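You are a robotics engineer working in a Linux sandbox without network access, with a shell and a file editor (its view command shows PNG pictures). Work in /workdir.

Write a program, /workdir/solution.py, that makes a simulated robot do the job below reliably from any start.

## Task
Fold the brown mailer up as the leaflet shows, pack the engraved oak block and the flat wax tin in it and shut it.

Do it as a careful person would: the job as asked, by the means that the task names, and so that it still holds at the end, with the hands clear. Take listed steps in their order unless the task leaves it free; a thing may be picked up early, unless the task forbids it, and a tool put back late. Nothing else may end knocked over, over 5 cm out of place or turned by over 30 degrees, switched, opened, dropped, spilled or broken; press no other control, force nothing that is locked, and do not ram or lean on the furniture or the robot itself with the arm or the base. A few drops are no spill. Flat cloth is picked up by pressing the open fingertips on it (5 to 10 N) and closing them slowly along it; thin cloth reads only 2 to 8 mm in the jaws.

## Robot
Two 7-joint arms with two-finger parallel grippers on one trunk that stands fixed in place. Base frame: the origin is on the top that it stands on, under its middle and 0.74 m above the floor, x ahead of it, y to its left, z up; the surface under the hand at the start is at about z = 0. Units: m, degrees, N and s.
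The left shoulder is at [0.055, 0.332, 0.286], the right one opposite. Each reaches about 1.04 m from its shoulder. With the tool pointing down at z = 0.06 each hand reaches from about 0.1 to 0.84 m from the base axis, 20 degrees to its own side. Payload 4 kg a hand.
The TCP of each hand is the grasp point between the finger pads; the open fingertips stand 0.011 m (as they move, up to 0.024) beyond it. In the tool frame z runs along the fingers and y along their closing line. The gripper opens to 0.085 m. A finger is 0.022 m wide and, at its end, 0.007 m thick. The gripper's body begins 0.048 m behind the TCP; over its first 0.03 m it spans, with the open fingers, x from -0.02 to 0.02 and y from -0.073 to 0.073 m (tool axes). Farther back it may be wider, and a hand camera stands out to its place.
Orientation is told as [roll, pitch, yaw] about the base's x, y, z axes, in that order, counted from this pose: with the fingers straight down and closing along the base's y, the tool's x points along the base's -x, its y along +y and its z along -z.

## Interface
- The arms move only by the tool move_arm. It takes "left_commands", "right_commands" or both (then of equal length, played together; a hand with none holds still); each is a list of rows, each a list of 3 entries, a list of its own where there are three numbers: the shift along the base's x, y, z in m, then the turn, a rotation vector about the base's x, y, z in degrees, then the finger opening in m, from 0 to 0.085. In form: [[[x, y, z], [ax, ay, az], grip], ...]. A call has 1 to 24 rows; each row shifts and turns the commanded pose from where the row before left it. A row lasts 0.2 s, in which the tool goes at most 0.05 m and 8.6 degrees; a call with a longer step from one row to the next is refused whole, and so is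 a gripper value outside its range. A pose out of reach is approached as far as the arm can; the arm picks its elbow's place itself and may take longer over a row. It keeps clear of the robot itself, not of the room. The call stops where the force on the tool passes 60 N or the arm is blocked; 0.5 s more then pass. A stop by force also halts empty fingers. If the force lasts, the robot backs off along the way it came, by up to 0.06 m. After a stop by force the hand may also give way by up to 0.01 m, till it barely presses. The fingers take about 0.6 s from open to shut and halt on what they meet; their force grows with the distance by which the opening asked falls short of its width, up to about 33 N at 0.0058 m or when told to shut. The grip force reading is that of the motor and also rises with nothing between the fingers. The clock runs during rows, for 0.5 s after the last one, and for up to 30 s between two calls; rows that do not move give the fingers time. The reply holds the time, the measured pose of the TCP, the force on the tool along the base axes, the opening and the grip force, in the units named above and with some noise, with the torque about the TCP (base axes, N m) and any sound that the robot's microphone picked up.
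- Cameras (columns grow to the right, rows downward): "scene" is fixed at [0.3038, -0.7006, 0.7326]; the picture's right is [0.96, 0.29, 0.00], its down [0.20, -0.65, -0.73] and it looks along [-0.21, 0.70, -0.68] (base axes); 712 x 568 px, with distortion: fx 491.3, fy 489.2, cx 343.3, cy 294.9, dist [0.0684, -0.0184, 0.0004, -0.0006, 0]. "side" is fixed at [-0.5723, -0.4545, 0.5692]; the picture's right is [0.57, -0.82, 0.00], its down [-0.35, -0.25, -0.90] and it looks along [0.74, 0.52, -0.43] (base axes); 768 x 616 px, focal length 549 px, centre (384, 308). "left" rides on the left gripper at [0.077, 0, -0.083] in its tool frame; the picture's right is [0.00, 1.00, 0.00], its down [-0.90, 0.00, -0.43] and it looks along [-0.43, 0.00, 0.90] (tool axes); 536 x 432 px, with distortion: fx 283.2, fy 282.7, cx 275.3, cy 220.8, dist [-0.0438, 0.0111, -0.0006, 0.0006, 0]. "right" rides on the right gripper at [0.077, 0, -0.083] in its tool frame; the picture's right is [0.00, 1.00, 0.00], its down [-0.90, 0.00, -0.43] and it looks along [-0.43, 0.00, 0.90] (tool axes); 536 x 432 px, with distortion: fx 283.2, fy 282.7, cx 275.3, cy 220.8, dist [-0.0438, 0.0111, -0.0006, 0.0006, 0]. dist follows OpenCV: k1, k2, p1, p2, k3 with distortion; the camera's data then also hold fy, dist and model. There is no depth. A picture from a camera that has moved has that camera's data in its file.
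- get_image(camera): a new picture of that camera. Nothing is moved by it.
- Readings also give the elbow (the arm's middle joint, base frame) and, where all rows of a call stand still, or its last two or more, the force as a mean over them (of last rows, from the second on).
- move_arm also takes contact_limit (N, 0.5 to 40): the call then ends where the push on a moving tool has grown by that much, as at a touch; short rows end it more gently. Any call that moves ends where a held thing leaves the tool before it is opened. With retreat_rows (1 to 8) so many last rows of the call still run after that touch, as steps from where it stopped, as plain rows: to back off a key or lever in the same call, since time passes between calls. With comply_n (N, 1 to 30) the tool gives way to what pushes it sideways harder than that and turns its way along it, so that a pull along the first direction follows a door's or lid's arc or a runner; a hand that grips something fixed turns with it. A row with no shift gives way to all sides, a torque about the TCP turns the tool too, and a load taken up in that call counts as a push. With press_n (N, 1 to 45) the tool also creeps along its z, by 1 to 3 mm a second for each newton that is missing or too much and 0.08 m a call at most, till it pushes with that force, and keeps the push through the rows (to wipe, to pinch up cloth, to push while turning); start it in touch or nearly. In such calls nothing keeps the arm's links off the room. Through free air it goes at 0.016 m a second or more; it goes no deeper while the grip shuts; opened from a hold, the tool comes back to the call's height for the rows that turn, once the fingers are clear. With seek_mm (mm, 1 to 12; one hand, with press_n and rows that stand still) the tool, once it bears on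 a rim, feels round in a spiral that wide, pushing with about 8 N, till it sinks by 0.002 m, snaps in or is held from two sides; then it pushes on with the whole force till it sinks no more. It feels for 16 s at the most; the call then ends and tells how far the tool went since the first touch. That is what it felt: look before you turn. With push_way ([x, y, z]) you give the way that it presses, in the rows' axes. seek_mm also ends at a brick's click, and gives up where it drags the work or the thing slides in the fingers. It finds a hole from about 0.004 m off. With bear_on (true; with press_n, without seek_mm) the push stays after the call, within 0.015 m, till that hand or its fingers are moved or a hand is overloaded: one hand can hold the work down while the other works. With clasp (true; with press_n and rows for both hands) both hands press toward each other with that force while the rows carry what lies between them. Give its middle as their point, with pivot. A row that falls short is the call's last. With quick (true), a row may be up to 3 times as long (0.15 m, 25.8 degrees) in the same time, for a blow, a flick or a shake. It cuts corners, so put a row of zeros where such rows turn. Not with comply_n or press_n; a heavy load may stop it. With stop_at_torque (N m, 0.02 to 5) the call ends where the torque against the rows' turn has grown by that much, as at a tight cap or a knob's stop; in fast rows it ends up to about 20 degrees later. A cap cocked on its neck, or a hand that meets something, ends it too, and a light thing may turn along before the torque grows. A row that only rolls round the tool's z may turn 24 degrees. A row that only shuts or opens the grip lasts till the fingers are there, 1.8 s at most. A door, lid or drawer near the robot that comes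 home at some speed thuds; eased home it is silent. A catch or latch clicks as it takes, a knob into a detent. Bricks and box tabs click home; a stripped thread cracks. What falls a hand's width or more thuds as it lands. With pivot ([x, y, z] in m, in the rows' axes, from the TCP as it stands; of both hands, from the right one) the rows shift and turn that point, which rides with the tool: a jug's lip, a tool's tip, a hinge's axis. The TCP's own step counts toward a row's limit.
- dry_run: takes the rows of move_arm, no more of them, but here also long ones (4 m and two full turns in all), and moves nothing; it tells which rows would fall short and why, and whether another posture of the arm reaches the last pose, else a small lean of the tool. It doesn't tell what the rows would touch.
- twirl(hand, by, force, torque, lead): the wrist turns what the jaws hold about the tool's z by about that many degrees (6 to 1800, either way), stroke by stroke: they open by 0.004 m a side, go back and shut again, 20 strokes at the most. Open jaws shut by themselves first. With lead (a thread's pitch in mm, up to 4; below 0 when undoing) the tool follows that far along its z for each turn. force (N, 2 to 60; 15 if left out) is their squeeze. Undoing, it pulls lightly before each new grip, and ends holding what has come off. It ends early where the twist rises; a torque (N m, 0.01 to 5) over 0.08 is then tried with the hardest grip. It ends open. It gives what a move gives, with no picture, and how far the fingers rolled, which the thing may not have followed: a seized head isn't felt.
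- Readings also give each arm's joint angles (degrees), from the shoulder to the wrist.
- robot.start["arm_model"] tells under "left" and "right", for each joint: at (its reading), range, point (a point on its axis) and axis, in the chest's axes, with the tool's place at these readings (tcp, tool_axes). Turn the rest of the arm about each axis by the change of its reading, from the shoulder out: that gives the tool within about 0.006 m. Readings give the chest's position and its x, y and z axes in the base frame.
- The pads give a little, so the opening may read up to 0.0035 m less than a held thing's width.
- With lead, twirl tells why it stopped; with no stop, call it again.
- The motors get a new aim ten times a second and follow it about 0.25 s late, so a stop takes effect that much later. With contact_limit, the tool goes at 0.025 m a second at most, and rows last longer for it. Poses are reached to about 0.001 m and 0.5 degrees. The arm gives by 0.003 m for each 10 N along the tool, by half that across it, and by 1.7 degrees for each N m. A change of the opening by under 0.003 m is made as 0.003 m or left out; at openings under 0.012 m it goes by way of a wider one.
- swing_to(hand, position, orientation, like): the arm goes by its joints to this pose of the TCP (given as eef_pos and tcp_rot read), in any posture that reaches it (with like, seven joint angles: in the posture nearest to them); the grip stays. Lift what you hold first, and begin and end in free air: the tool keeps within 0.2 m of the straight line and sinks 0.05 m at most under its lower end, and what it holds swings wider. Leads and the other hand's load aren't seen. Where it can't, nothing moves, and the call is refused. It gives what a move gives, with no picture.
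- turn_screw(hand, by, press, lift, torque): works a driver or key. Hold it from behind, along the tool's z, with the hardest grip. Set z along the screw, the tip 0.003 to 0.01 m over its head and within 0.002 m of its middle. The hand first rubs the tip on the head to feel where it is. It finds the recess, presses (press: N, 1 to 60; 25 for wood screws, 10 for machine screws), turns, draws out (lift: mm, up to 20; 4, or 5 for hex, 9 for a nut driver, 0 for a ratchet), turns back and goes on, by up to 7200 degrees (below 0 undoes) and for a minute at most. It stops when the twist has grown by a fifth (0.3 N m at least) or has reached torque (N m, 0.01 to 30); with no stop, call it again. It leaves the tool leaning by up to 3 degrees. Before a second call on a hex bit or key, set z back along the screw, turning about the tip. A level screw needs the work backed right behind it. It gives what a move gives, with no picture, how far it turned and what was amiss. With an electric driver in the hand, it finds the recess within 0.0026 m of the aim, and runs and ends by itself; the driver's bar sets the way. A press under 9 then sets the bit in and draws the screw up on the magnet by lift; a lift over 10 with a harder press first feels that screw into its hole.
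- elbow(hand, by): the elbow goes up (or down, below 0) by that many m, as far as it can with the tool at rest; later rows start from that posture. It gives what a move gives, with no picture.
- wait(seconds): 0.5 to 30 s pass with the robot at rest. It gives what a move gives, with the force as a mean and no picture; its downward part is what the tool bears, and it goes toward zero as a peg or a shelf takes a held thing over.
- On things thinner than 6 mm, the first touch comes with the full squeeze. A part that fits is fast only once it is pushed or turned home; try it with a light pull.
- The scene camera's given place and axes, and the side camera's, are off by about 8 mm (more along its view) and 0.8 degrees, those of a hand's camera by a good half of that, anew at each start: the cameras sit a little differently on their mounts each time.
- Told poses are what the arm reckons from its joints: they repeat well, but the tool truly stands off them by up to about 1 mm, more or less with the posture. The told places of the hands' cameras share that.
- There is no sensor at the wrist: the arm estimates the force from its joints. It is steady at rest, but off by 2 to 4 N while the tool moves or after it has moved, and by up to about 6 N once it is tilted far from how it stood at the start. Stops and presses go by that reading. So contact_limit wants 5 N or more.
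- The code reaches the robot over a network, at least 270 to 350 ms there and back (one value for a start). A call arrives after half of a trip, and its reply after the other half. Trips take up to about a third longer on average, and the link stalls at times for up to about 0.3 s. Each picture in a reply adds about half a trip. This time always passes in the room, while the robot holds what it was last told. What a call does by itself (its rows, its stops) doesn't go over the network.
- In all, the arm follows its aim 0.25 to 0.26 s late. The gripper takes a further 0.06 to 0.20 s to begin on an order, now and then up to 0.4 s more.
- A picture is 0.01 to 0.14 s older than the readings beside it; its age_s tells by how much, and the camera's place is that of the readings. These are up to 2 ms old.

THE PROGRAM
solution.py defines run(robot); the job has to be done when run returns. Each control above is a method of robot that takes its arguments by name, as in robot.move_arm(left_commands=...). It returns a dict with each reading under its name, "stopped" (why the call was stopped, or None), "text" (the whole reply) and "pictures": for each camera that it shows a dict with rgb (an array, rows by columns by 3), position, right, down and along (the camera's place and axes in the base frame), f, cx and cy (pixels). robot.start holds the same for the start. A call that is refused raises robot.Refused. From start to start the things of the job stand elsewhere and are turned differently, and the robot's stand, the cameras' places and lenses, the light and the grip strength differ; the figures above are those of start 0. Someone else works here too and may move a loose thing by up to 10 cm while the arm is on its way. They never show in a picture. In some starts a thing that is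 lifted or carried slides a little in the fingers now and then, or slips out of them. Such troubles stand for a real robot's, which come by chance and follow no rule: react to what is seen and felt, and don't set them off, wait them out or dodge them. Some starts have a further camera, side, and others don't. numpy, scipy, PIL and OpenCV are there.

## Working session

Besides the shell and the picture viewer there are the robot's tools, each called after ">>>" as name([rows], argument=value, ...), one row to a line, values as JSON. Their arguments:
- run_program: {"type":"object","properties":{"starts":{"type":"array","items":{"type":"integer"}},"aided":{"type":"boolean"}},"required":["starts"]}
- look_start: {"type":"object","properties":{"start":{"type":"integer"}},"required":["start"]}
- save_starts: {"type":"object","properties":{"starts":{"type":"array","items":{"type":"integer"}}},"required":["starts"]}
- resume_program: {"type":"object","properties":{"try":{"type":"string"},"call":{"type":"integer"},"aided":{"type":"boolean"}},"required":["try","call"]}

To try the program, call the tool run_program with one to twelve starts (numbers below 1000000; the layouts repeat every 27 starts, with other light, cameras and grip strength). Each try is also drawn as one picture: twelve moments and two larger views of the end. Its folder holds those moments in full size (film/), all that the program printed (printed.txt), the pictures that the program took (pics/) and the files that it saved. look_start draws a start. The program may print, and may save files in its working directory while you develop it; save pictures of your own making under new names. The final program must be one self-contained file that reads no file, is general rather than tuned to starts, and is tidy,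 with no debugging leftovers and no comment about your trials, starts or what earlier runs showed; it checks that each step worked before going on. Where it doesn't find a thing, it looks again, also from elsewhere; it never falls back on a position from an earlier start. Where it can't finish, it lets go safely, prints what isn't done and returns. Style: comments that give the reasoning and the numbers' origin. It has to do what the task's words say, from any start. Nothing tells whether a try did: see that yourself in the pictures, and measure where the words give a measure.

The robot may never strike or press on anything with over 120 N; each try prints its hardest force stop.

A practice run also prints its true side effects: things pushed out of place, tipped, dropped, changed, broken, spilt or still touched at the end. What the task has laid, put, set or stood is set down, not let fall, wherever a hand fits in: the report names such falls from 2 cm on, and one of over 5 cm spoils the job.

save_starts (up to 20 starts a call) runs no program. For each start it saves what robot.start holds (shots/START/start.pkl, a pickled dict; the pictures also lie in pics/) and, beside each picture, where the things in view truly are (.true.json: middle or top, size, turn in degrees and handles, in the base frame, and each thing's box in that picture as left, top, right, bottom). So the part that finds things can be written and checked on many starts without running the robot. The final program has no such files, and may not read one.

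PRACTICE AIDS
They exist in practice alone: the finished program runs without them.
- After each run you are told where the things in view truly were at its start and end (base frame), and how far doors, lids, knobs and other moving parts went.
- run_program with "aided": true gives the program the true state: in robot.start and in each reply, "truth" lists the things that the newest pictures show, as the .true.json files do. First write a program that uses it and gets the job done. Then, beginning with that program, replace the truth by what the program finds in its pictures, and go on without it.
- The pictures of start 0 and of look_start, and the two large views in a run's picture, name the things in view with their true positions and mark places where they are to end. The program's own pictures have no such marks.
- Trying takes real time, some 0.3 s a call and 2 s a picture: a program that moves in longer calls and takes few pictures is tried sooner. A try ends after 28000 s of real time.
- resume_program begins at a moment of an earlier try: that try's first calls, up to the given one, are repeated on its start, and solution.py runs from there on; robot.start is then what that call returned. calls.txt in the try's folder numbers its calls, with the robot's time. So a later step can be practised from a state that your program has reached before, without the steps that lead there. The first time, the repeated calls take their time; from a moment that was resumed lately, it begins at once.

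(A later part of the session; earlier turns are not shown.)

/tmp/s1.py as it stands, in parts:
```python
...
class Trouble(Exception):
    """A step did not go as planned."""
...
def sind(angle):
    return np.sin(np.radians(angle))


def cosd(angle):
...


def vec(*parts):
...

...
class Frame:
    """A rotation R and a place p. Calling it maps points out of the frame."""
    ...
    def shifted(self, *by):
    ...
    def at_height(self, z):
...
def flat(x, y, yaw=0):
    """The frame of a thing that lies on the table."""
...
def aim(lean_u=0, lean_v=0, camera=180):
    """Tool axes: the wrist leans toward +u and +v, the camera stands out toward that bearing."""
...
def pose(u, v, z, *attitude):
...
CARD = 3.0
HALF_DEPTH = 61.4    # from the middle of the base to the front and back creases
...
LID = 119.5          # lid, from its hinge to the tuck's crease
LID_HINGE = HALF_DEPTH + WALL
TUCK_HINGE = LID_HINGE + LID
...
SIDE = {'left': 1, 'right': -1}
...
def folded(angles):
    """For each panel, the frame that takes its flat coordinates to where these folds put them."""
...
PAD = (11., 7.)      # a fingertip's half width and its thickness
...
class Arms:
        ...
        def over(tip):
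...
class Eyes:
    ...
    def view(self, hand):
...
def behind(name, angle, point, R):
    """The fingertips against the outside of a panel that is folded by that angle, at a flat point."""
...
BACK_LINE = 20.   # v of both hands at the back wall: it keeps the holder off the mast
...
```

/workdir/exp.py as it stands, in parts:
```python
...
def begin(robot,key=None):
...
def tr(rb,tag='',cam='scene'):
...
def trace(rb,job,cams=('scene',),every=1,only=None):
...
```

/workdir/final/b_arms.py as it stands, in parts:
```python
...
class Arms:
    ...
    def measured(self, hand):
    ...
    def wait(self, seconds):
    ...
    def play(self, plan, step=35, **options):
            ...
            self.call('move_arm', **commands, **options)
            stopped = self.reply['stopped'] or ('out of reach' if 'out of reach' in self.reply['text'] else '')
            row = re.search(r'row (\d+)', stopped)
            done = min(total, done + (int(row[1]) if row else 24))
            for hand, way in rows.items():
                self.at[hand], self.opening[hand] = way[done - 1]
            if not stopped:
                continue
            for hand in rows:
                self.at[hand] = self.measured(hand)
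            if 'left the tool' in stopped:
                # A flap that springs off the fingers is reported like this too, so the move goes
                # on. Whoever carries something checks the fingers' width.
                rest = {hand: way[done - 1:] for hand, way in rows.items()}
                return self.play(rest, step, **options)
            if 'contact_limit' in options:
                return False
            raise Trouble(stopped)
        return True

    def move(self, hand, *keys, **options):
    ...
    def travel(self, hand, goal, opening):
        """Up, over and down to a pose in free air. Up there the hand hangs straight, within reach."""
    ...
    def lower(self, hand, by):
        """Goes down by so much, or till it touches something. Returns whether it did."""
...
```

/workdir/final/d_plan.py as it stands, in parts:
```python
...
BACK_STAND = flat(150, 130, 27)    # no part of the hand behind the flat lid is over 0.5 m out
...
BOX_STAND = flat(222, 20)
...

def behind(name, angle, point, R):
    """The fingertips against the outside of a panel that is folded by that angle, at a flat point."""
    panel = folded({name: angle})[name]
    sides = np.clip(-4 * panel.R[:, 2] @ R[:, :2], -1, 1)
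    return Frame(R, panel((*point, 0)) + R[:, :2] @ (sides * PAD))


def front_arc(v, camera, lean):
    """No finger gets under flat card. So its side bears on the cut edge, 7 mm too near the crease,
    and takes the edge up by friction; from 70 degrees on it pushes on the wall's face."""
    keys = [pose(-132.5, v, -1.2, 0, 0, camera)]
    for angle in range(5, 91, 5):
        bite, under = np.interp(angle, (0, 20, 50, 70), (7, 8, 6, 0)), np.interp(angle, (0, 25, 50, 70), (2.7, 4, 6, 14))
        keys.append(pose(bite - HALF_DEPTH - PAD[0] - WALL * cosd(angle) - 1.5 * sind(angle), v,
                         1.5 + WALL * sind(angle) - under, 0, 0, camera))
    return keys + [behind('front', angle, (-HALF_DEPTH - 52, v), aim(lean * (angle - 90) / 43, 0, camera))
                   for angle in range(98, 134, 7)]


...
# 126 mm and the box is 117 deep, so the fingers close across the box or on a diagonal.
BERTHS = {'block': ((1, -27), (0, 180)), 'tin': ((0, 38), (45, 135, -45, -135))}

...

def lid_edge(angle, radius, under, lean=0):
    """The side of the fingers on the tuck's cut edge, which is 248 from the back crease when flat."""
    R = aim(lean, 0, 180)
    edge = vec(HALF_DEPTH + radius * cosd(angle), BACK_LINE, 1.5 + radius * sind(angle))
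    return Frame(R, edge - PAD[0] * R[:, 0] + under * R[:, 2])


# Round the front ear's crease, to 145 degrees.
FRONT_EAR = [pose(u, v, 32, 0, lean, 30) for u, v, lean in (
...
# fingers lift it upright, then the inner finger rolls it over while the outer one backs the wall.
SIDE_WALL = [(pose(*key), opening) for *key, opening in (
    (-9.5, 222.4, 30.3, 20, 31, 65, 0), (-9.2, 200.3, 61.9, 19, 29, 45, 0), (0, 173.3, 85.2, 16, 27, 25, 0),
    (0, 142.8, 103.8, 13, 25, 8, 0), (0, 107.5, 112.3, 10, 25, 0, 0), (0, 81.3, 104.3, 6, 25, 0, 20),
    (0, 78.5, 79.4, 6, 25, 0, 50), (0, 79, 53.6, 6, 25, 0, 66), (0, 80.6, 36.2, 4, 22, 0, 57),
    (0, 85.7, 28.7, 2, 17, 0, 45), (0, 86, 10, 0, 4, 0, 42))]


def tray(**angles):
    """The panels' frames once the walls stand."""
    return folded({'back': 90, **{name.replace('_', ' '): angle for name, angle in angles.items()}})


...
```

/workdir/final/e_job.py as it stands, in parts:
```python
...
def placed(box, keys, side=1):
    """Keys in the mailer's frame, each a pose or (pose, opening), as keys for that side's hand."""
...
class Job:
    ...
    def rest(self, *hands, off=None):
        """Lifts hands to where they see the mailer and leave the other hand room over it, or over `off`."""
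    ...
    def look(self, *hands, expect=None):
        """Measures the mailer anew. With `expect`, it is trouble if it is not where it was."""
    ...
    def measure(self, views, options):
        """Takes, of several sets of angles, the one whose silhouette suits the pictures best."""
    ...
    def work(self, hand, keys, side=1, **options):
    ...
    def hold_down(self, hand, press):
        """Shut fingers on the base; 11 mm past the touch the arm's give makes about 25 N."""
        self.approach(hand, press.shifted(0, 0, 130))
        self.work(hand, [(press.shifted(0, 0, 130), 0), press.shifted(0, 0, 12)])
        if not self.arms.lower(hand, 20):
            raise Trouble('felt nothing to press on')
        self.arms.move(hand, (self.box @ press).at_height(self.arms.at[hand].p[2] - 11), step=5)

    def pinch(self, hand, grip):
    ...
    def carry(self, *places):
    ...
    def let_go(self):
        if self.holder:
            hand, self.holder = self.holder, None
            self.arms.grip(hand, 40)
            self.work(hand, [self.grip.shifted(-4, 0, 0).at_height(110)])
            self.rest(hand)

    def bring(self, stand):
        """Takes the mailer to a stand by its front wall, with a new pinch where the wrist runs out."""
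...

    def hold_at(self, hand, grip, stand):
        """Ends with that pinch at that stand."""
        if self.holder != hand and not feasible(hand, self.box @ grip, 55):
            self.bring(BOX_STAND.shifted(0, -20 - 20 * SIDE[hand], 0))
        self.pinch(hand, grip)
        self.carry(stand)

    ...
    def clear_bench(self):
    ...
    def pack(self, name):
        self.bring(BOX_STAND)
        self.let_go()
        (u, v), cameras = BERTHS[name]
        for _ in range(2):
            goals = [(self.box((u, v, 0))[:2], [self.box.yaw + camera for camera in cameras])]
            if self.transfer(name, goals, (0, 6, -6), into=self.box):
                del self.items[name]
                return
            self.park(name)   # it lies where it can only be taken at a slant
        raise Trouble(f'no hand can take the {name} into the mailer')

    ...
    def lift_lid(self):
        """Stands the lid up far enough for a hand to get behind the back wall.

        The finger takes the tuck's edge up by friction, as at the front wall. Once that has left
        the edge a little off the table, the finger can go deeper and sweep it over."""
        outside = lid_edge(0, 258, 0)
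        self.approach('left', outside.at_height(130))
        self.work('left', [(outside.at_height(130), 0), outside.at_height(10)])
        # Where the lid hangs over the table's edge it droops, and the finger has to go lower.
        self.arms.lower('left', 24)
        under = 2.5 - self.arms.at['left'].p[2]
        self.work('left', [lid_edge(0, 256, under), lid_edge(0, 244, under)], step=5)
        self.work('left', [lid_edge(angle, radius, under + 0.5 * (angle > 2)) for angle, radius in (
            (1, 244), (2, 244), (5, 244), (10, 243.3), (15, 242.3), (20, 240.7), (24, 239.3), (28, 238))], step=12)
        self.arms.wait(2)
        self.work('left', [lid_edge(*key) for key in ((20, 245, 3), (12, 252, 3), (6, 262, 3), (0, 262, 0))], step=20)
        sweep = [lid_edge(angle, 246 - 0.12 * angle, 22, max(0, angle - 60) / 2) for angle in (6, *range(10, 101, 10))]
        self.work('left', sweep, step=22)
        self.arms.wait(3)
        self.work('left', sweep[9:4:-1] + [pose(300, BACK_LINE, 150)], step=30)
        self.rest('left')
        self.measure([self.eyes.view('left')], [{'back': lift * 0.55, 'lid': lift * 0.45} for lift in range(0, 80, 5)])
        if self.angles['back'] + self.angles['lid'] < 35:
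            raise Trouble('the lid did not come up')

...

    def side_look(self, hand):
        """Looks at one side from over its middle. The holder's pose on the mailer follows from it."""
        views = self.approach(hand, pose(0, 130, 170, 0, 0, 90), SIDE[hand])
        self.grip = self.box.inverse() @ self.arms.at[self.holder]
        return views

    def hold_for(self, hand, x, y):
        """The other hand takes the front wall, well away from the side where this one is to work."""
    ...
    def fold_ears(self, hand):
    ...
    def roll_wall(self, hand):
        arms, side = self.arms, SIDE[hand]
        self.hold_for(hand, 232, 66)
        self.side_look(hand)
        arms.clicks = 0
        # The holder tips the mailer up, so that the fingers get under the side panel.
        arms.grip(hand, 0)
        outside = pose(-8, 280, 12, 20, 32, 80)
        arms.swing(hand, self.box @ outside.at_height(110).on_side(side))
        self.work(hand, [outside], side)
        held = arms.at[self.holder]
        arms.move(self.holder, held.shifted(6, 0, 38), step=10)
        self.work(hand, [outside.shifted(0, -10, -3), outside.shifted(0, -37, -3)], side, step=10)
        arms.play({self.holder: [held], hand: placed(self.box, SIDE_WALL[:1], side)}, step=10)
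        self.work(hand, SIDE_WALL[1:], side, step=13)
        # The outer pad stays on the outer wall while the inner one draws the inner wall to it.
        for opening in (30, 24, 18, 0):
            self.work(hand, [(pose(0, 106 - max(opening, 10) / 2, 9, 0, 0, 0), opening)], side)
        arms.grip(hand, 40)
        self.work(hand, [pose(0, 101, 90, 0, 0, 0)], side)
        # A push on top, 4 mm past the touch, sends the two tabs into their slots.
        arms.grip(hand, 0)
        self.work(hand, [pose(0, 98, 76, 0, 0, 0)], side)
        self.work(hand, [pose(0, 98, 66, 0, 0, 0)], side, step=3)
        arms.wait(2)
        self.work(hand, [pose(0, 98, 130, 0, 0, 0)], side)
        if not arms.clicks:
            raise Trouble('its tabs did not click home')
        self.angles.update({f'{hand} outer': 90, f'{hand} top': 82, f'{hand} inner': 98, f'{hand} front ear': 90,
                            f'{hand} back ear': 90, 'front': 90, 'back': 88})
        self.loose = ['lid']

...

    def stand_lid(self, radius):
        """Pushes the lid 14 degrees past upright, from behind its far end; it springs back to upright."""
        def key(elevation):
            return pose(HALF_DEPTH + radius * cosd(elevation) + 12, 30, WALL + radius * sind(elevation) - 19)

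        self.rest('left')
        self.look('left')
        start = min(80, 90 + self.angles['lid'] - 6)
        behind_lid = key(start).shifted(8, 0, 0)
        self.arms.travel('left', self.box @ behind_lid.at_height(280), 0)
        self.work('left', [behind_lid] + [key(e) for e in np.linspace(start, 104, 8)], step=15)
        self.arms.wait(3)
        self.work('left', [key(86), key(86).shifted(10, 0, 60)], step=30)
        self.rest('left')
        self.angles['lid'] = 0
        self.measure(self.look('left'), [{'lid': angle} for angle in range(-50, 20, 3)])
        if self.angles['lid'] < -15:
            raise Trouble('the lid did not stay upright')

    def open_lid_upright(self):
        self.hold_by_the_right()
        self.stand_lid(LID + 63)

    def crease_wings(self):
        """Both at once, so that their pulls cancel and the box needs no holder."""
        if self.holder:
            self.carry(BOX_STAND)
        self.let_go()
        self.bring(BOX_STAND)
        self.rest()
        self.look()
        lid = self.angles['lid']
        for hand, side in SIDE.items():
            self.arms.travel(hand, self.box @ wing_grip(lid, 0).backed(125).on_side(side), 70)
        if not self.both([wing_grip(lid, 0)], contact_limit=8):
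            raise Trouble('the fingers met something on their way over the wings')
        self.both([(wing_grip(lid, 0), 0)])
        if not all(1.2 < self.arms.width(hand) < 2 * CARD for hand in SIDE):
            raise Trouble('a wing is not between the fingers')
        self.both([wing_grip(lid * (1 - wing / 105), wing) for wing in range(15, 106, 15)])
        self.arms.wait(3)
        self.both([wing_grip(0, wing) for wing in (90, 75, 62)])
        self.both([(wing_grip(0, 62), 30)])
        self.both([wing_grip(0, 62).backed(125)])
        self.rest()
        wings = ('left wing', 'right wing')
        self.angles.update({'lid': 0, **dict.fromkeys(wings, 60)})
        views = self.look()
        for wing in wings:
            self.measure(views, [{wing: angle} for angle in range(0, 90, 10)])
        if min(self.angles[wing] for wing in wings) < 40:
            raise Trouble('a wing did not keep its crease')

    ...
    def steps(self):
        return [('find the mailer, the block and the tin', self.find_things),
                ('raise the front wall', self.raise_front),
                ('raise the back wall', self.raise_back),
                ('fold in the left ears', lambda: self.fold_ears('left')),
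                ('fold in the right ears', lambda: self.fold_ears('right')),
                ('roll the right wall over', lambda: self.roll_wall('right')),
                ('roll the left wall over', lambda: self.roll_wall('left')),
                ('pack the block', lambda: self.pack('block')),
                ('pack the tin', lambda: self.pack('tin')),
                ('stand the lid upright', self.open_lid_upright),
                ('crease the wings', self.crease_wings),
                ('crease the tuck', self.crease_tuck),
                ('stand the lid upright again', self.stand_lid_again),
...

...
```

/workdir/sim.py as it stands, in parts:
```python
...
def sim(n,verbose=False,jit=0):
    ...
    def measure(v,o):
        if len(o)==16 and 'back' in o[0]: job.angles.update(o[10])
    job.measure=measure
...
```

```bash
cd /workdir && python3 - <<'EOF'
def sub(f,a,b,n=1):
    s=open(f).read(); assert s.count(a)>=1,(f,a); open(f,'w').write(s.replace(a,b,n))
E='final/e_job.py'
sub(E,'''        self.arms.move(hand, (self.box @ press).at_height(self.arms.at[hand].p[2] - 11), step=5)
''','''        self.bear_down(hand)

    def bear_down(self, hand):
        self.arms.move(hand, self.arms.at[hand].shifted(0, 0, -11), step=5)
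''')
sub(E,'''        self.arms.lower('left', 24)
''','''        if self.arms.lower('left', 24):
            self.bear_down('right')
''')
B='final/b_arms.py'
sub(B,'''            for hand in rows:
                self.at[hand] = self.measured(hand)
            if 'left the tool' in stopped:
''','''            # A stop ends the push of both hands, also of one that was holding still.
            self.at = {hand: self.measured(hand) for hand in SIDE}
            if 'left the tool' in stopped:
''')
EOF
cat > x1.py <<'EOF'
def run(robot):
    rb,job,a=begin(robot); job.box=flat(149.2,129.5,26.9); a.at['right']=a.at['right'].shifted(0,0,-11)
    job.loose=['front']; job.lift_lid(); tr(rb,'lifted')
    play=a.play; trace(rb,job,('scene',),only=('back','lid','tuck','wing'))
    inward = [pose(u, BACK_LINE, z, lean, 0, 0) for u, z, lean in (
            (285, 150, 0), (275, 60, 10), (235, 20, 22), (200, 12, 26), (180, 12, 31), (150, 26, 35), (120, 36, 35))]
    key=lambda angle:behind('back', angle, (HALF_DEPTH + 52, BACK_LINE), aim(np.interp(angle, (105, 165), (35, 28)), 0, 0))
    a.travel('left', job.box @ inward[0], 0)
    job.work('left',inward[1:]+[key(x) for x in(55,75,95,115,135,145)],step=12)
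    def free(tag):
        play({'left':placed(job.box,[key(x) for x in(125,105,85,70,60)])},15); a.wait(1); tr(rb,tag)
    def push(to): play({'left':placed(job.box,[key(x) for x in range(65,to+1,10)])},12)
    a.wait(2); free('145 2s'); push(145); a.wait(25); tr(rb,'held'); free('145 25s'); push(145)
    job.work('left',[key(x) for x in(150,155,160)],step=6); a.wait(3); free('160 3s')
EOF
python3 exp.py x1.py 051_start0:2
```

```text
(no output)
```

>>> resume_program(try="051_start0", call=99, aided=true)

```text
start 0: the program ran to its end; ended at 458 s after 67 calls; force stops 0; side effects: sample mailer is still touched; sample mailer lid is still touched; picture: runs/054_start0/film.png
truly, at the start (base frame, m): brown mailer middle [0.201, 0.155, 0.002], turned -99.0 degrees; engraved oak block middle [0.17, 0.595, 0.01], turned 96.0 degrees; brown mailer inside top [0.205, 0.154, 0.003], turned -99.0 degrees; flat wax tin middle [0.037, -0.109, 0.01], turned -10.0 degrees; brown mailer right lid wing middle [0.37, 0.01, 0.002], turned to 0.0 degrees (shut 90.0, open 0.0); brown mailer lid middle [0.388, 0.126, 0.002], turned to -0.0 degrees (shut 90.0, open 0.0); brown mailer right back ear middle [0.274, 0.014, 0.002], turned to 0.0 degrees (shut 90.0, open 0.0); brown mailer back wall middle [0.296, 0.14, 0.002], turned to -0.0 degrees (shut 90.0, open 0.0); brown mailer tuck flap middle [0.476, 0.112, 0.002], turned to -0.0 degrees (shut 90.0, open 0.0); brown mailer left lid wing middle [0.406, 0.241, 0.002], turned to 0.0 degrees (shut 90.0, open 0.0); brown mailer right outer wall middle [0.18, 0.019, 0.002], turned to 0.0 degrees (shut 90.0, open 0.0); brown mailer right wall top middle [0.175, -0.017, 0.002], turned to 0.0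 degrees (shut 90.0, open 0.0); brown mailer left back ear middle [0.314, 0.266, 0.002], turned to 0.0 degrees (shut 90.0, open 0.0); brown mailer right inner wall middle [0.169, -0.053, 0.002], turned to 0.0 degrees (shut 90.0, open 0.0); mailer leaflet middle [0.431, -0.262, 0.133], turned -95.0 degrees; brown mailer left outer wall middle [0.223, 0.29, 0.002], turned to 0.0 degrees (shut 90.0, open 0.0)
truly, at the end (base frame, m): brown mailer middle [0.141, 0.129, 0.002], turned -65.0 degrees; engraved oak block middle [0.17, 0.595, 0.01], turned 96.0 degrees; brown mailer inside top [0.145, 0.131, 0.003], turned -65.0 degrees; flat wax tin middle [-0.036, -0.217, 0.01], turned -10.0 degrees; brown mailer front wall middle [0.077, 0.1, 0.034], turned to 74.7 degrees (shut 90.0, open 0.0); brown mailer back wall middle [0.198, 0.156, 0.035], turned to 87.4 degrees (shut 90.0, open 0.0); brown mailer lid middle [0.229, 0.17, 0.119], turned to -30.1 degrees (shut 90.0, open 0.0); brown mailer left front ear middle [0.024, 0.216, 0.033], turned to -0.1 degrees (shut 90.0, open 0.0); brown mailer left lid wing middle [0.18, 0.276, 0.119], turned to 0.1 degrees (shut 90.0, open 0.0); brown mailer left back ear middle [0.152, 0.274, 0.033], turned to -17.1 degrees (shut 90.0, open 0.0); brown mailer left outer wall middle [0.083, 0.254, 0.002], turned to 0.6 degrees (shut 90.0, open 0.0); brown mailer tuck flap middle [0.272, 0.19, 0.195], turned to 2.9 degrees (shut 90.0, open 0.0); brown mailer right lid wing middle [0.278, 0.064, 0.119], turned to -0.0 degrees (shut 90.0, open 0.0); brown mailer right front ear middle [0.131, -0.016, 0.033], turned to -0.0 degrees (shut 90.0, open 0.0); brown mailer left wall top middle [0.068, 0.287, 0.002], turned to -0.1 degrees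 (shut 90.0, open 0.0); brown mailer right back ear middle [0.259, 0.045, 0.033], turned to -17.1 degrees (shut 90.0, open 0.0)
truly, parts that move: brown mailer right lid wing turns from 90 (shut) to 0 (open) degrees: 0 at the start, 0 to 0 on the way, -0 at the end; brown mailer lid turns from 90 (shut) to 0 (open) degrees: -0 at the start, -62 to 61.8 on the way, -30.1 at the end; brown mailer right back ear turns from 90 (shut) to 0 (open) degrees: 0 at the start, -37.6 to 0 on the way, -17.1 at the end; brown mailer back wall turns from 90 (shut) to 0 (open) degrees: -0 at the start, -0 to 149.4 on the way, 87.4 at the end; brown mailer tuck flap turns from 90 (shut) to 0 (open) degrees: -0 at the start, -0 to 7.2 on the way, 2.9 at the end; brown mailer left lid wing turns from 90 (shut) to 0 (open) degrees: 0 at the start, 0 to 0.1 on the way, 0.1 at the end; brown mailer right outer wall turns from 90 (shut) to 0 (open) degrees: 0 at the start, 0 to 0.3 on the way, 0 at the end; brown mailer right wall top turns from 90 (shut) to 0 (open) degrees: 0 at the start, 0 to 0 on the way, 0 at the end
TRUE lifted (148.6,132.6,27.0) front=75 back=26 lid=32
TRUE 145 2s (143.2,131.1,25.0) front=75 back=75 lid=-9
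TRUE held (142.9,130.9,25.0) back=137 front=75 lid=-41 lbe=-4 rbe=-4
TRUE 145 25s (142.9,130.9,25.0) front=75 back=77 lid=-12
TRUE 160 3s (141.2,129.1,25.0) front=75 back=87 lid=-30 lbe=-17 rbe=-17
```

```bash
cd /workdir; cat runs/054_start0/log.txt | cut -c1-200
```

```text
   call 5 move_arm: stopped in row 4 (left hand): the force on the tool changed by as much as was asked; the commanded pose now li []
1 c20 r[-26  19   5] F[-2 -4 23] g0 (148.6,132.8,27.0) back=26 lid=32
2 c24 l[276  17  60] F[-1 -2  0] g0 r[-26  19   5] F[-2 -4 23] g0 (148.6,133.0,27.0) back=26 lid=32
3 c26 l[236  17  20] F[ 1 -1  0] g0 r[-26  19   5] F[-2 -4 23] g0 (148.6,133.0,27.0) back=26 lid=32
4 c28 l[200  17  13] F[ 0  0 -1] g0 r[-25  19   5] F[-2 -4 23] g0 (148.6,133.0,27.0) back=26 lid=32
5 c30 l[181  16  13] F[ 1 -2 -1] g0 r[-25  19   5] F[-2 -4 23] g0 (148.6,133.0,27.0) back=26 lid=32
6 c32 l[151  17  27] F[ 0 -2 -3] g0 r[-25  19   5] F[-2 -4 23] g0 (148.6,133.0,27.0) back=30 lid=35
7 c34 l[123  18  36] F[ 5 -2  0] g0 r[-25  19   5] F[-2 -4 23] g0 (148.6,133.0,27.0) back=39 lid=38
8 c36 l[105  20  37] F[ 0 -2 -4] g0 r[-23  20   5] F[-2 -3 23] g0 (145.3,131.1,26.0) back=52 lid=31
9 c38 l[92 19 45] F[ 6 -1 -3] g0 r[-23  20   5] F[-2 -3 23] g0 (145.3,131.1,26.0) back=69 lid=31
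10 c40 l[73 18 48] F[ 4 -1 -3] g0 r[-23  20   5] F[-2 -3 23] g0 (145.4,131.2,26.0) back=89 lid=31
11 c42 l[62 18 45] F[16  1  6] g0 r[-23  19   5] F[-4 -4 15] g0 (144.4,131.6,25.0) back=101 lid=19
12 c44 l[43 17 35] F[ 7 -1  3] g0 r[-23  22   5] F[-4  3 20] g0 (143.4,131.9,25.0) back=127 lid=-23 tuck=3
13 c46 l[35 15 33] F[14  1  4] g0 r[-23  22   5] F[-4  2 20] g0 (143.2,131.6,25.0) back=136 lbe=-2 lid=-39 rbe=-2 tuck=3
14 c59 l[32 16 30] F[16  1  6] g0 r[-23  22   5] F[-6  1 21] g0 (142.9,130.4,25.0) back=141 lbe=-12 lid=-48 rbe=-12 tuck=3
15 c61 l[29 16 28] F[19  1  9] g0 r[-23  23   5] F[-6  1 21] g0 (142.7,130.1,25.0) back=144 lbe=-21 lid=-54 rbe=-21 tuck=3
16 c63 l[25 15 27] F[19  0 11] g0 r[-21  22   5] F[-6  1 21] g0 (141.2,129.4,25.0) back=148 lbe=-30 lid=-60 rbe=-30 tuck=3
```

```bash
cd /workdir && cat > x1.py <<'EOF'
def run(robot):
    rb,job,a=begin(robot); job.box=flat(151.7,129.6,26.8); a.at['right']=a.at['right'].shifted(0,0,-11); job.angles={'front':74}
    job.loose=['front']; trace(rb,job,('scene','left'),only=('back','lid','tuck'))
    try: job.lift_lid()
    except Trouble as e: print(e)
EOF
python3 exp.py x1.py 051_start5:2
```

```text
(no output)
```

>>> resume_program(try="051_start5", call=99, aided=true)

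```text
start 5: the program ran to its end; ended at 395 s after 113 calls; force stops 0; side effects: sample mailer is still touched; picture: runs/055_start5/film.png
truly, at the start (base frame, m): brown mailer middle [0.173, -0.08, 0.002], turned 88.0 degrees; engraved oak block middle [0.209, -0.435, 0.01], turned -59.0 degrees; brown mailer inside top [0.169, -0.08, 0.003], turned 88.0 degrees; flat wax tin middle [0.084, 0.156, 0.01], turned 90.0 degrees; brown mailer front wall middle [0.268, -0.083, 0.002], turned to 0.0 degrees (shut 90.0, open 0.0); brown mailer right front ear middle [0.271, 0.044, 0.002], turned to -0.0 degrees (shut 90.0, open 0.0); brown mailer left front ear middle [0.263, -0.211, 0.002], turned to -0.0 degrees (shut 90.0, open 0.0); brown mailer right outer wall middle [0.177, 0.057, 0.002], turned to 0.0 degrees (shut 90.0, open 0.0); brown mailer right wall top middle [0.178, 0.093, 0.002], turned to 0.0 degrees (shut 90.0, open 0.0); brown mailer right inner wall middle [0.179, 0.13, 0.002], turned to 0.0 degrees (shut 90.0, open 0.0); brown mailer left outer wall middle [0.17, -0.217, 0.002], turned to 0.0 degrees (shut 90.0, open 0.0); brown mailer left inner wall middle [0.167, -0.29, 0.002], turned to 0.0 degrees (shut 90.0, open 0.0); brown mailer left wall top middle [0.169, -0.254, 0.002], turned to 0.0 degrees (shut 90.0, open 0.0); brown mailer back wall middle [0.078, -0.078, 0.002], turned to -0.0 degrees (shut 90.0, open 0.0); brown mailer right back ear middle [0.083, 0.05, 0.002], turned to 0.0 degrees (shut 90.0, open 0.0)
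truly, at the end (base frame, m): brown mailer middle [0.151, 0.133, 0.002], turned -63.0 degrees; engraved oak block middle [0.216, -0.552, 0.01], turned -45.0 degrees; brown mailer inside top [0.154, 0.134, 0.003], turned -63.0 degrees; flat wax tin middle [0.104, -0.58, 0.01], turned 90.0 degrees; brown mailer front wall middle [0.087, 0.101, 0.033], turned to 73.6 degrees (shut 90.0, open 0.0); brown mailer left front ear middle [0.031, 0.215, 0.032], turned to -0.0 degrees (shut 90.0, open 0.0); brown mailer left outer wall middle [0.09, 0.255, 0.002], turned to 0.1 degrees (shut 90.0, open 0.0); brown mailer back wall middle [0.236, 0.175, 0.003], turned to 2.8 degrees (shut 90.0, open 0.0); brown mailer right front ear middle [0.145, -0.013, 0.032], turned to -0.0 degrees (shut 90.0, open 0.0); brown mailer left wall top middle [0.073, 0.288, 0.002], turned to -0.0 degrees (shut 90.0, open 0.0); brown mailer right outer wall middle [0.212, 0.01, 0.002], turned to 0.0 degrees (shut 90.0, open 0.0); brown mailer left back ear middle [0.178, 0.289, 0.003], turned to 0.3 degrees (shut 90.0, open 0.0); brown mailer right back ear middle [0.292, 0.061, 0.003], turned to 0.1 degrees (shut 90.0, open 0.0); brown mailer left inner wall middle [0.057, 0.321, 0.002], turned to -0.0 degrees (shut 90.0, open 0.0); brown mailer right wall top middle [0.229, -0.023, 0.002], turned to 0.0 degrees (shut 90.0, open 0.0); brown mailer lid middle [0.314, 0.214, 0.031], turned to 23.2 degrees (shut 90.0, open 0.0)
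truly, parts that move: brown mailer front wall turns from 90 (shut) to 0 (open) degrees: 0 at the start, 0 to 130.3 on the way, 73.6 at the end; brown mailer right front ear turns from 90 (shut) to 0 (open) degrees: -0 at the start, -0 to -0 on the way, -0 at the end; brown mailer left front ear turns from 90 (shut) to 0 (open) degrees: -0 at the start, -0 to -0 on the way, -0 at the end; brown mailer right outer wall turns from 90 (shut) to 0 (open) degrees: 0 at the start, 0 to 0.1 on the way, 0 at the end; brown mailer right wall top turns from 90 (shut) to 0 (open) degrees: 0 at the start, 0 to 0 on the way, 0 at the end; brown mailer right inner wall turns from 90 (shut) to 0 (open) degrees: 0 at the start, 0 to 0 on the way, 0 at the end; brown mailer left outer wall turns from 90 (shut) to 0 (open) degrees: 0 at the start, 0 to 0.3 on the way, 0.1 at the end; brown mailer left inner wall turns from 90 (shut) to 0 (open) degrees: 0 at the start, 0 to 0 on the way, -0 at the end
the lid did not come up
```

```bash
cd /workdir; cat runs/055_start5/log.txt | cut -c1-200 | sed 's/r\[.*g0 (/(/'
```

```text
1 c6 l[332  16 130] F[ 0  0 -1] g0 (150.8,130.6,27.0) 
2 c9 l[331  16   9] F[ 0 -1  0] g0 (150.8,130.8,27.0) 
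3 c12 l[331  15 -14] F[ 0 -1  0] g0 (150.8,131.0,27.0) 
4 c15 l[329  15 -15] F[ 2  0 -1] g0 (150.8,131.0,27.0) 
5 c18 l[320  15 -15] F[ 5  0 -1] g0 (150.8,131.0,27.0) 
6 c21 l[320  15 -10] F[ 5  1 -1] g0 (150.8,131.0,27.0) 
7 c24 l[320  15  -6] F[ 4  1 -1] g0 (150.8,131.0,27.0) 
8 c27 l[319  15   6] F[ 3 -2 -2] g0 (150.8,131.0,27.0) back=3 lid=3
9 c30 l[316  15  28] F[4 0 0] g0 (150.8,131.2,27.0) back=6 lid=6
10 c33 l[311  15  48] F[6 0 1] g0 (150.8,131.4,27.0) back=8 lid=9 tuck=3
11 c36 l[304  15  69] F[7 1 1] g0 (150.8,131.4,27.0) back=10 lid=12 tuck=5
12 c39 l[297  15  84] F[8 1 2] g0 (150.8,131.4,27.0) back=10 lid=16 tuck=6
13 c42 l[288  15  98] F[8 0 3] g0 (150.8,131.4,27.0) back=10 lid=22 tuck=6
14 c46 l[303  15  82] F[-1  0  0] g0 (150.8,131.4,27.0) lid=5
15 c49 l[320  15  51] F[0 1 1] g0 (150.8,131.4,27.0) lid=5
16 c52 l[334  15  26] F[1 1 0] g0 (150.8,131.6,27.0) lid=5
17 c55 l[335  15   2] F[0 0 0] g0 (150.8,131.6,27.0) lid=5
18 c58 l[319  14   5] F[ 3 -1  0] g0 (150.8,131.6,27.0) lid=6
19 c61 l[316  14  23] F[ 6 -1  0] g0 (150.8,131.6,27.0) lid=11
20 c64 l[305  14  64] F[6 2 1] g0 (150.8,131.6,27.0) back=4 lid=18 tuck=3
21 c67 l[286  15 102] F[7 0 2] g0 (150.8,131.6,27.0) back=8 lid=26 tuck=5
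22 c70 l[259  15 135] F[ 4 -1  2] g0 (150.8,131.6,27.0) back=11 lid=35 tuck=5
23 c73 l[228  16 163] F[ 2 -1 -1] g0 (150.8,131.8,27.0) back=16 lid=43 tuck=5
24 c76 l[193  16 186] F[3 0 0] g0 (150.8,131.8,27.0) back=17 lid=53 tuck=5
25 c79 l[152  16 202] F[ 4 -1  0] g0 (150.8,132.0,27.0) back=20 lid=64 tuck=5
26 c82 l[110  16 211] F[ 1 -1  1] g0 (150.8,132.0,27.0) back=3 lid=23
27 c85 l[ 67  16 213] F[0 0 1] g0 (150.8,132.0,27.0) back=3 lid=23
28 c88 l[ 24  17 207] F[1 0 0] g0 (150.8,132.2,27.0) back=3 lid=23
29 c92 l[ 67  16 213] F[ 0 -1 -1] g0 (150.8,132.4,27.0) back=3 lid=23
30 c95 l[110  15 210] F[ 0 -1  1] g0 (150.8,132.4,27.0) back=3 lid=23
31 c98 l[152  16 201] F[ 1  0 -2] g0 (150.8,132.4,27.0) back=3 lid=23
32 c101 l[193  15 186] F[ 1  1 -1] g0 (150.8,132.4,27.0) back=3 lid=23
33 c104 l[228  16 162] F[0 0 0] g0 (150.8,132.4,27.0) back=3 lid=23
34 c107 l[301  15 150] F[ 0 -1 -1] g0 (150.8,132.4,27.0) back=3 lid=23
35 c111 (151.0,132.4,27.0) back=3 lid=23
```

```bash
cd /workdir && python3 - <<'EOF'
def sub(f,a,b,n=1):
    s=open(f).read(); assert s.count(a)>=1,(f,a); open(f,'w').write(s.replace(a,b) if n==0 else s.replace(a,b,n))
def cut(f,a,b,new):
    s=open(f).read(); i=s.index(a); j=s.index(b,i); open(f,'w').write(s[:i]+new+s[j:])
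D='final/d_plan.py';E='final/e_job.py'
cut(D,'def behind(','def front_arc','''def behind(name, angles, point, R):
    """The fingertips against the outside of a folded panel, at a point of the flat blank."""
    panel = folded(angles)[name]
    sides = np.clip(-4 * panel.R[:, 2] @ R[:, :2], -1, 1)
    return Frame(R, panel((*point, 0)) + R[:, :2] @ (sides * PAD))


''')
sub(D,"behind('front', angle, (","behind('front', {'front': angle}, (")
cut(D,'def lid_edge(','# Round the front ear','''def lid_edge(angle, radius, under):
    """The side of the fingers on the tuck's cut edge, which is 248 from the back crease when flat."""
    return pose(HALF_DEPTH + radius * cosd(angle) + PAD[0], BACK_LINE, 1.5 + radius * sind(angle) - under)


# Up and over with the lid's far end. The way stays under that end even if only the lid's own hinge gives.
LID_SWEEP = [pose(u, BACK_LINE, z, lean) for u, z, lean in (
    (335, 5, 0), (317, 5, 0), (316, 23, 0), (305, 62, 0), (286, 96, 0), (259, 122, 0), (228, 140, 0), (193, 150, 5),
    (152, 152, 12), (112, 148, 18), (72, 140, 22))]
# In under the raised lid, leaning no further out than is needed to clear it.
UNDER_LID = [pose(u, BACK_LINE, z, lean, 0, 0) for u, z, lean in (
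    (285, 150, 0), (275, 60, 10), (235, 20, 22), (200, 12, 26), (180, 12, 31))]


def back_arc(back, lid):
    """The fingertips lift the back wall by the foot of the lid, then push on the wall itself."""
    keys = [behind('lid', {'back': angle, 'lid': lid}, (LID_HINGE + 14, BACK_LINE), aim(35, 0, 0))
            for angle in range(int(back), 55, 8)]
    return keys + [behind('back', {'back': angle}, (HALF_DEPTH + 52, BACK_LINE),
                          aim(np.interp(angle, (105, 165), (35, 28)), 0, 0)) for angle in range(70, 161, 10)]


''')
cut(D,'SIDE_WALL = [','def tray','''SIDE_WALL = [(pose(*key), opening) for *key, opening in (
    (-9.5, 222.4, 30.3, 20, 31, -115, 0), (-9.2, 200.3, 61.9, 19, 29, -135, 0), (0, 173.3, 85.2, 16, 27, -155, 0),
    (0, 142.8, 103.8, 13, 25, -170, 0), (0, 107.5, 112.3, 10, 25, -174, 0), (-3, 81.3, 104.3, 6, 25, -174, 20),
    (-4, 78.5, 79.4, 5, 25, -174, 50), (-4, 79, 53.6, 4, 25, -174, 66), (-4, 80.6, 36.2, 3, 22, -176, 57),
    (-3, 85.7, 28.7, 2, 17, 180, 45), (-3, 86, 10, 0, 4, 180, 42))]


''')
cut(E,"        sweep = [lid_edge(angle","    def side_look(",'''
    def sweep_lid(self):
        """Folds the lid over to about 115 degrees, from where it springs back to about 60."""
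        end = folded(self.angles)['tuck']((TUCK_HINGE + 62, 0, 0))
        keys = [key for key in LID_SWEEP if key.p[2] > end[2] - 40]
        self.work('left', [keys[0].shifted(max(0, end[0] + 25 - keys[0].p[0]), 0, 0)] + keys, step=22)
        self.arms.wait(1)
        self.work('left', LID_SWEEP[-2:-6:-1] + [pose(300, BACK_LINE, 150)], step=30)
        self.rest('left')
        self.measure([self.eyes.view('left')], [{'back': back, 'lid': lift - back}
                                                for back in range(0, 50, 8) for lift in range(0, 90, 6)])

    def raise_back(self):
        self.clear_bench()
        self.bring(BACK_STAND)
        press = pose(-25, BACK_LINE, CARD, -13, 0, 180)
        self.hold_down('right', press)

        def lift():
            return self.angles.get('back', 0) + self.angles.get('lid', 0)

        if lift() < 48:
            if lift() < 12:
                self.lift_lid()
            else:
                self.arms.travel('left', self.box @ pose(325, BACK_LINE, 240), 0)
            self.sweep_lid()
            self.loose = ['front', 'back', 'lid']
        if lift() < 42:
            raise Trouble('the lid did not come up')
        # The wall ends up near 150 degrees. Further than that, the flat side walls would lever the
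        # ears far backward.
        arc = back_arc(self.angles['back'], self.angles['lid'])
        self.arms.travel('left', self.box @ UNDER_LID[0], 0)
        self.work('left', UNDER_LID[1:], step=25)
        self.work('left', arc, step=10)
        self.arms.wait(2)
        self.work('left', arc[-2:-10:-1] + [pose(u, BACK_LINE, z, lean, 0, 0) for u, z, lean in (
            (120, 45, 33), (170, 45, 30), (235, 35, 20), (280, 45, 5), (285, 150, 0))], step=20)
        self.rest('left')
        self.work('right', [press.shifted(0, 0, 110)])
        self.rest()
        self.box = self.box @ flat(-5, 0)   # the push slides the blank
        self.angles.update({'back': 84, 'lid': -32, 'left back ear': -20, 'right back ear': -20})
        self.measure(self.look(), [{'back': back, 'lid': lift - back}
                                   for back in range(0, 100, 6) for lift in range(24, 80, 6)])
        if self.angles['back'] < 72:
            raise Trouble('the back wall did not stay up')

''')
cut(E,'''        """Stands the lid up far enough''','''        outside = lid_edge(0, 258''','''        """Takes the tuck's edge up by friction, as at the front wall. That leaves the edge a little
        off the table, so that the finger can then go deeper and sweep it over."""
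''')
sub(E,'''        self.arms.wait(2)
        self.work('left', [lid_edge(*key) for key in ((20, 245, 3), (12, 252, 3), (6, 262, 3), (0, 262, 0))], step=20)
''','''        self.work('left', [lid_edge(*key) for key in ((20, 245, 3), (12, 252, 3), (6, 262, 3))], step=20)
''')
sub(E,"pose(-8, 280, 12, 20, 32, 80)","pose(-8, 280, 12, 20, 32, -100)")
sub(E,"[(pose(0, 106 - max(opening, 10) / 2, 9, 0, 0, 0), opening)]","[(pose(-3, 106 - max(opening, 10) / 2, 9), opening)]")
sub(E,"[pose(0, 101, 90, 0, 0, 0)]","[pose(-3, 101, 90)]")
sub(E,"[pose(0, 98, 76, 0, 0, 0)]","[pose(-3, 98, 76)]")
sub(E,"[pose(0, 98, 66, 0, 0, 0)]","[pose(-3, 98, 66)]")
sub(E,"[pose(0, 98, 130, 0, 0, 0)]","[pose(-3, 98, 130)]")
sub(E,"pose(0, 130, 170, 0, 0, 90)","pose(-12, 135, 185, 0, 0, 90)")
cut(E,"    def stand_lid(self","    def crease_wings",'''    def stand_lid(self, radius):
        """Pushes the lid 14 degrees past upright, from behind its far end; it springs back to upright."""
        self.rest('left')
        self.look('left')
        now = vec(self.angles['back'], min(self.angles['lid'] - 6, -10))
        keys = [pose(*folded({'back': back, 'lid': lid})['lid']((LID_HINGE + radius, 60, 0)) + (11, 0, -22))
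                for back, lid in np.linspace(now, (90, 16), 8)]
        self.arms.travel('left', self.box @ keys[0].shifted(8, 0, 0).at_height(280), 0)
        self.work('left', [keys[0].shifted(8, 0, 0)] + keys, step=15)
        self.arms.wait(1)
        clear = keys[-1].shifted(radius / 3, 0, 0)
        self.work('left', [clear, clear.shifted(10, 0, 60)], step=20)
        self.rest('left')
        self.angles.update(back=88, lid=0)
        self.measure(self.look('left'), [{'lid': angle} for angle in range(-50, 20, 3)])
        if self.angles['lid'] < -15:
            raise Trouble('the lid did not stay upright')

    def open_lid_upright(self):
        """The weight of a leaning lid pulls the back wall out, and then its ears stand too high."""
        self.hold_for('left', 212, -40)
        self.stand_lid(LID + 63)

''')
sub(E,'''                ('fold in the left ears', lambda: self.fold_ears('left')),
                ('fold in the right ears', lambda: self.fold_ears('right')),
                ('roll the right wall over', lambda: self.roll_wall('right')),
                ('roll the left wall over', lambda: self.roll_wall('left')),
''','''                ('fold in the right ears', lambda: self.fold_ears('right')),
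                ('fold in the left ears', lambda: self.fold_ears('left')),
                ('stand the lid upright', self.open_lid_upright),
                ('roll the left wall over', lambda: self.roll_wall('left')),
                ('roll the right wall over', lambda: self.roll_wall('right')),
''')
sub(E,'''                ('stand the lid upright', self.open_lid_upright),
                ('crease the wings''','''                ('crease the wings''')
sub(E,'''        self.bring(BOX_STAND)
        self.let_go()
        (u, v), cameras''','''        self.leave_at(BOX_STAND)
        (u, v), cameras''')
sub(E,'''        if self.holder:
            self.carry(BOX_STAND)
        self.let_go()
        self.bring(BOX_STAND)
        self.rest()
''','''        self.leave_at(BOX_STAND)
        self.rest()
''')
sub(E,'''        self.carry(BOX_STAND)
        self.let_go()

    def lower_lid''','''        self.leave_at(BOX_STAND)

    def lower_lid''')
sub(E,'''    def hold_at(self''','''    def leave_at(self, stand):
        if self.holder:
            self.carry(stand)
            self.let_go()
        self.bring(stand)

    def hold_at(self''')
sub(D,"((1, -27), (0, 180))","((0, -27), (180,))")
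sub(D,"((0, 38), (45, 135, -45, -135))","((-3, 38), (135, -135))")
sub('sim.py',"if len(o)==16 and 'back' in o[0]: job.angles.update(o[10])","if len(o)==105: job.angles.update(back=24,lid=32)")
EOF
sed -n '/def lift_lid/,/def sweep_lid/p' final/e_job.py; time python3 sim.py 0 1 3 4 7 8 11 13 18 21 23 25 2>&1 | sort -n | cut -c1-190
```

```text
    def lift_lid(self):
        """Takes the tuck's edge up by friction, as at the front wall. That leaves the edge a little
        off the table, so that the finger can then go deeper and sweep it over."""
        outside = lid_edge(0, 258, 0)
        self.approach('left', outside.at_height(130))
        self.work('left', [(outside.at_height(130), 0), outside.at_height(10)])
        # Where the lid hangs over the table's edge it droops, and the finger has to go lower.
        if self.arms.lower('left', 24):
            self.bear_down('right')
        under = 2.5 - self.arms.at['left'].p[2]
        self.work('left', [lid_edge(0, 256, under), lid_edge(0, 244, under)], step=5)
        self.work('left', [lid_edge(angle, radius, under + 0.5 * (angle > 2)) for angle, radius in (
            (1, 244), (2, 244), (5, 244), (10, 243.3), (15, 242.3), (20, 240.7), (24, 239.3), (28, 238))], step=12)
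        self.work('left', [lid_edge(*key) for key in ((20, 245, 3), (12, 252, 3), (6, 262, 3))], step=20)

    def sweep_lid(self):
('crease the tuck', 'l', 'other') (-7, 0, array([359.,  85., 144.])) 8
('find the mailer, the b', 'l', 'wall') (-28, 18, array([474., 459., 310.])) 2
('find the mailer, the b', 'r', 'wall') (-7, 18, array([452., -85., 310.])) 1
('pack the block', 'l', 'other') (-4, 0, array([161.,  65.,   6.])) 12
('raise the back wall', 'l', 'wall') (-4, 0, array([350., 255.,  20.])) 12
('roll the left wall ove', 'l', 'j7') (-5, 0, array([229., 116.,  77.])) 12
('roll the right wall ov', 'r', 'j7') (-5, 0, array([ 229., -116.,   77.])) 12
0 (201.3,154.9,-9.0) tin>[272. 484.] cage pr25 pr50 pl45 pr-45 pl45 block>box tin>box pr-55 770 cpu3
1 (136.4,45.9,3.0) block>[272. 484.] tin>[216. 568.] cage pr25 pr50 pl45 pr-45 pl45 block>box tin>box pr-55 801 cpu3
3 (196.0,-142.0,-161.0) block>[ 216. -552.] tin>[  20. -580.] pr25 pr50 pl45 pr-45 pl45 block>box tin>box pr-55 770 cpu6
4 (210.4,180.0,156.0) block>[216. 540.] pr-25 pr25 pr50 pl45 pr-45 pl45 block>box tin>box pr-55 778 cpu6
7 (126.4,-115.1,3.0) block>[ 188. -552.] cage pr25 pr50 pl45 pr-45 pl45 block>box tin>None tin>[ 188. -356.] tin>box pr-55 810 cpu5
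8 (200.6,117.0,-27.0) block>[244. 512.] tin>[188. 568.] cage pr25 pr50 pl45 pr-45 pl45 block>None block>[272. 512.] block>None block>[272. 512.] !!pack the block: no hand can take the block 
11 (144.7,-118.9,-15.0) block>[ 216. -552.] cage pr25 pr50 pl45 pr-45 pl45 block>None block>[ 216. -552.] block>None block>[ 216. -552.] !!pack the block: no hand can take the block into the
13 (171.0,139.4,-167.0) block>[216. 540.] pr25 pr50 pl45 pr-45 pl45 block>None block>[216. 540.] block>None block>[216. 540.] !!pack the block: no hand can take the block into the mailer 550
18 (213.2,86.2,-8.0) block>[272. 484.] tin>[216. 540.] pr25 pr50 pl45 pr-45 pl45 block>None block>[272. 624.] block>box tin>box pr-55 806 cpu7
21 (120.0,-135.0,177.0) block>[ 216. -552.] tin>[ 132. -580.] pl0 pr25 pr50 pl45 pr-45 pl45 block>None block>[  20. -580.] block>box tin>box pr-55 824 cpu5
23 (159.6,144.4,-162.0) block>[160. 568.] pr25 pr50 pl45 pr-45 pl45 block>None block>[160. 568.] block>None block>[160. 568.] !!pack the block: no hand can take the block into the mailer 547
25 (146.5,160.1,-1.0) tin>[272. 512.] cage pr25 pr50 pl45 pr-45 pl45 block>None block>[188. 568.] block>box tin>box pr-55 797 cpu3
real	0m33.357s
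user	1m0.099s
sys	0m0.411s
```

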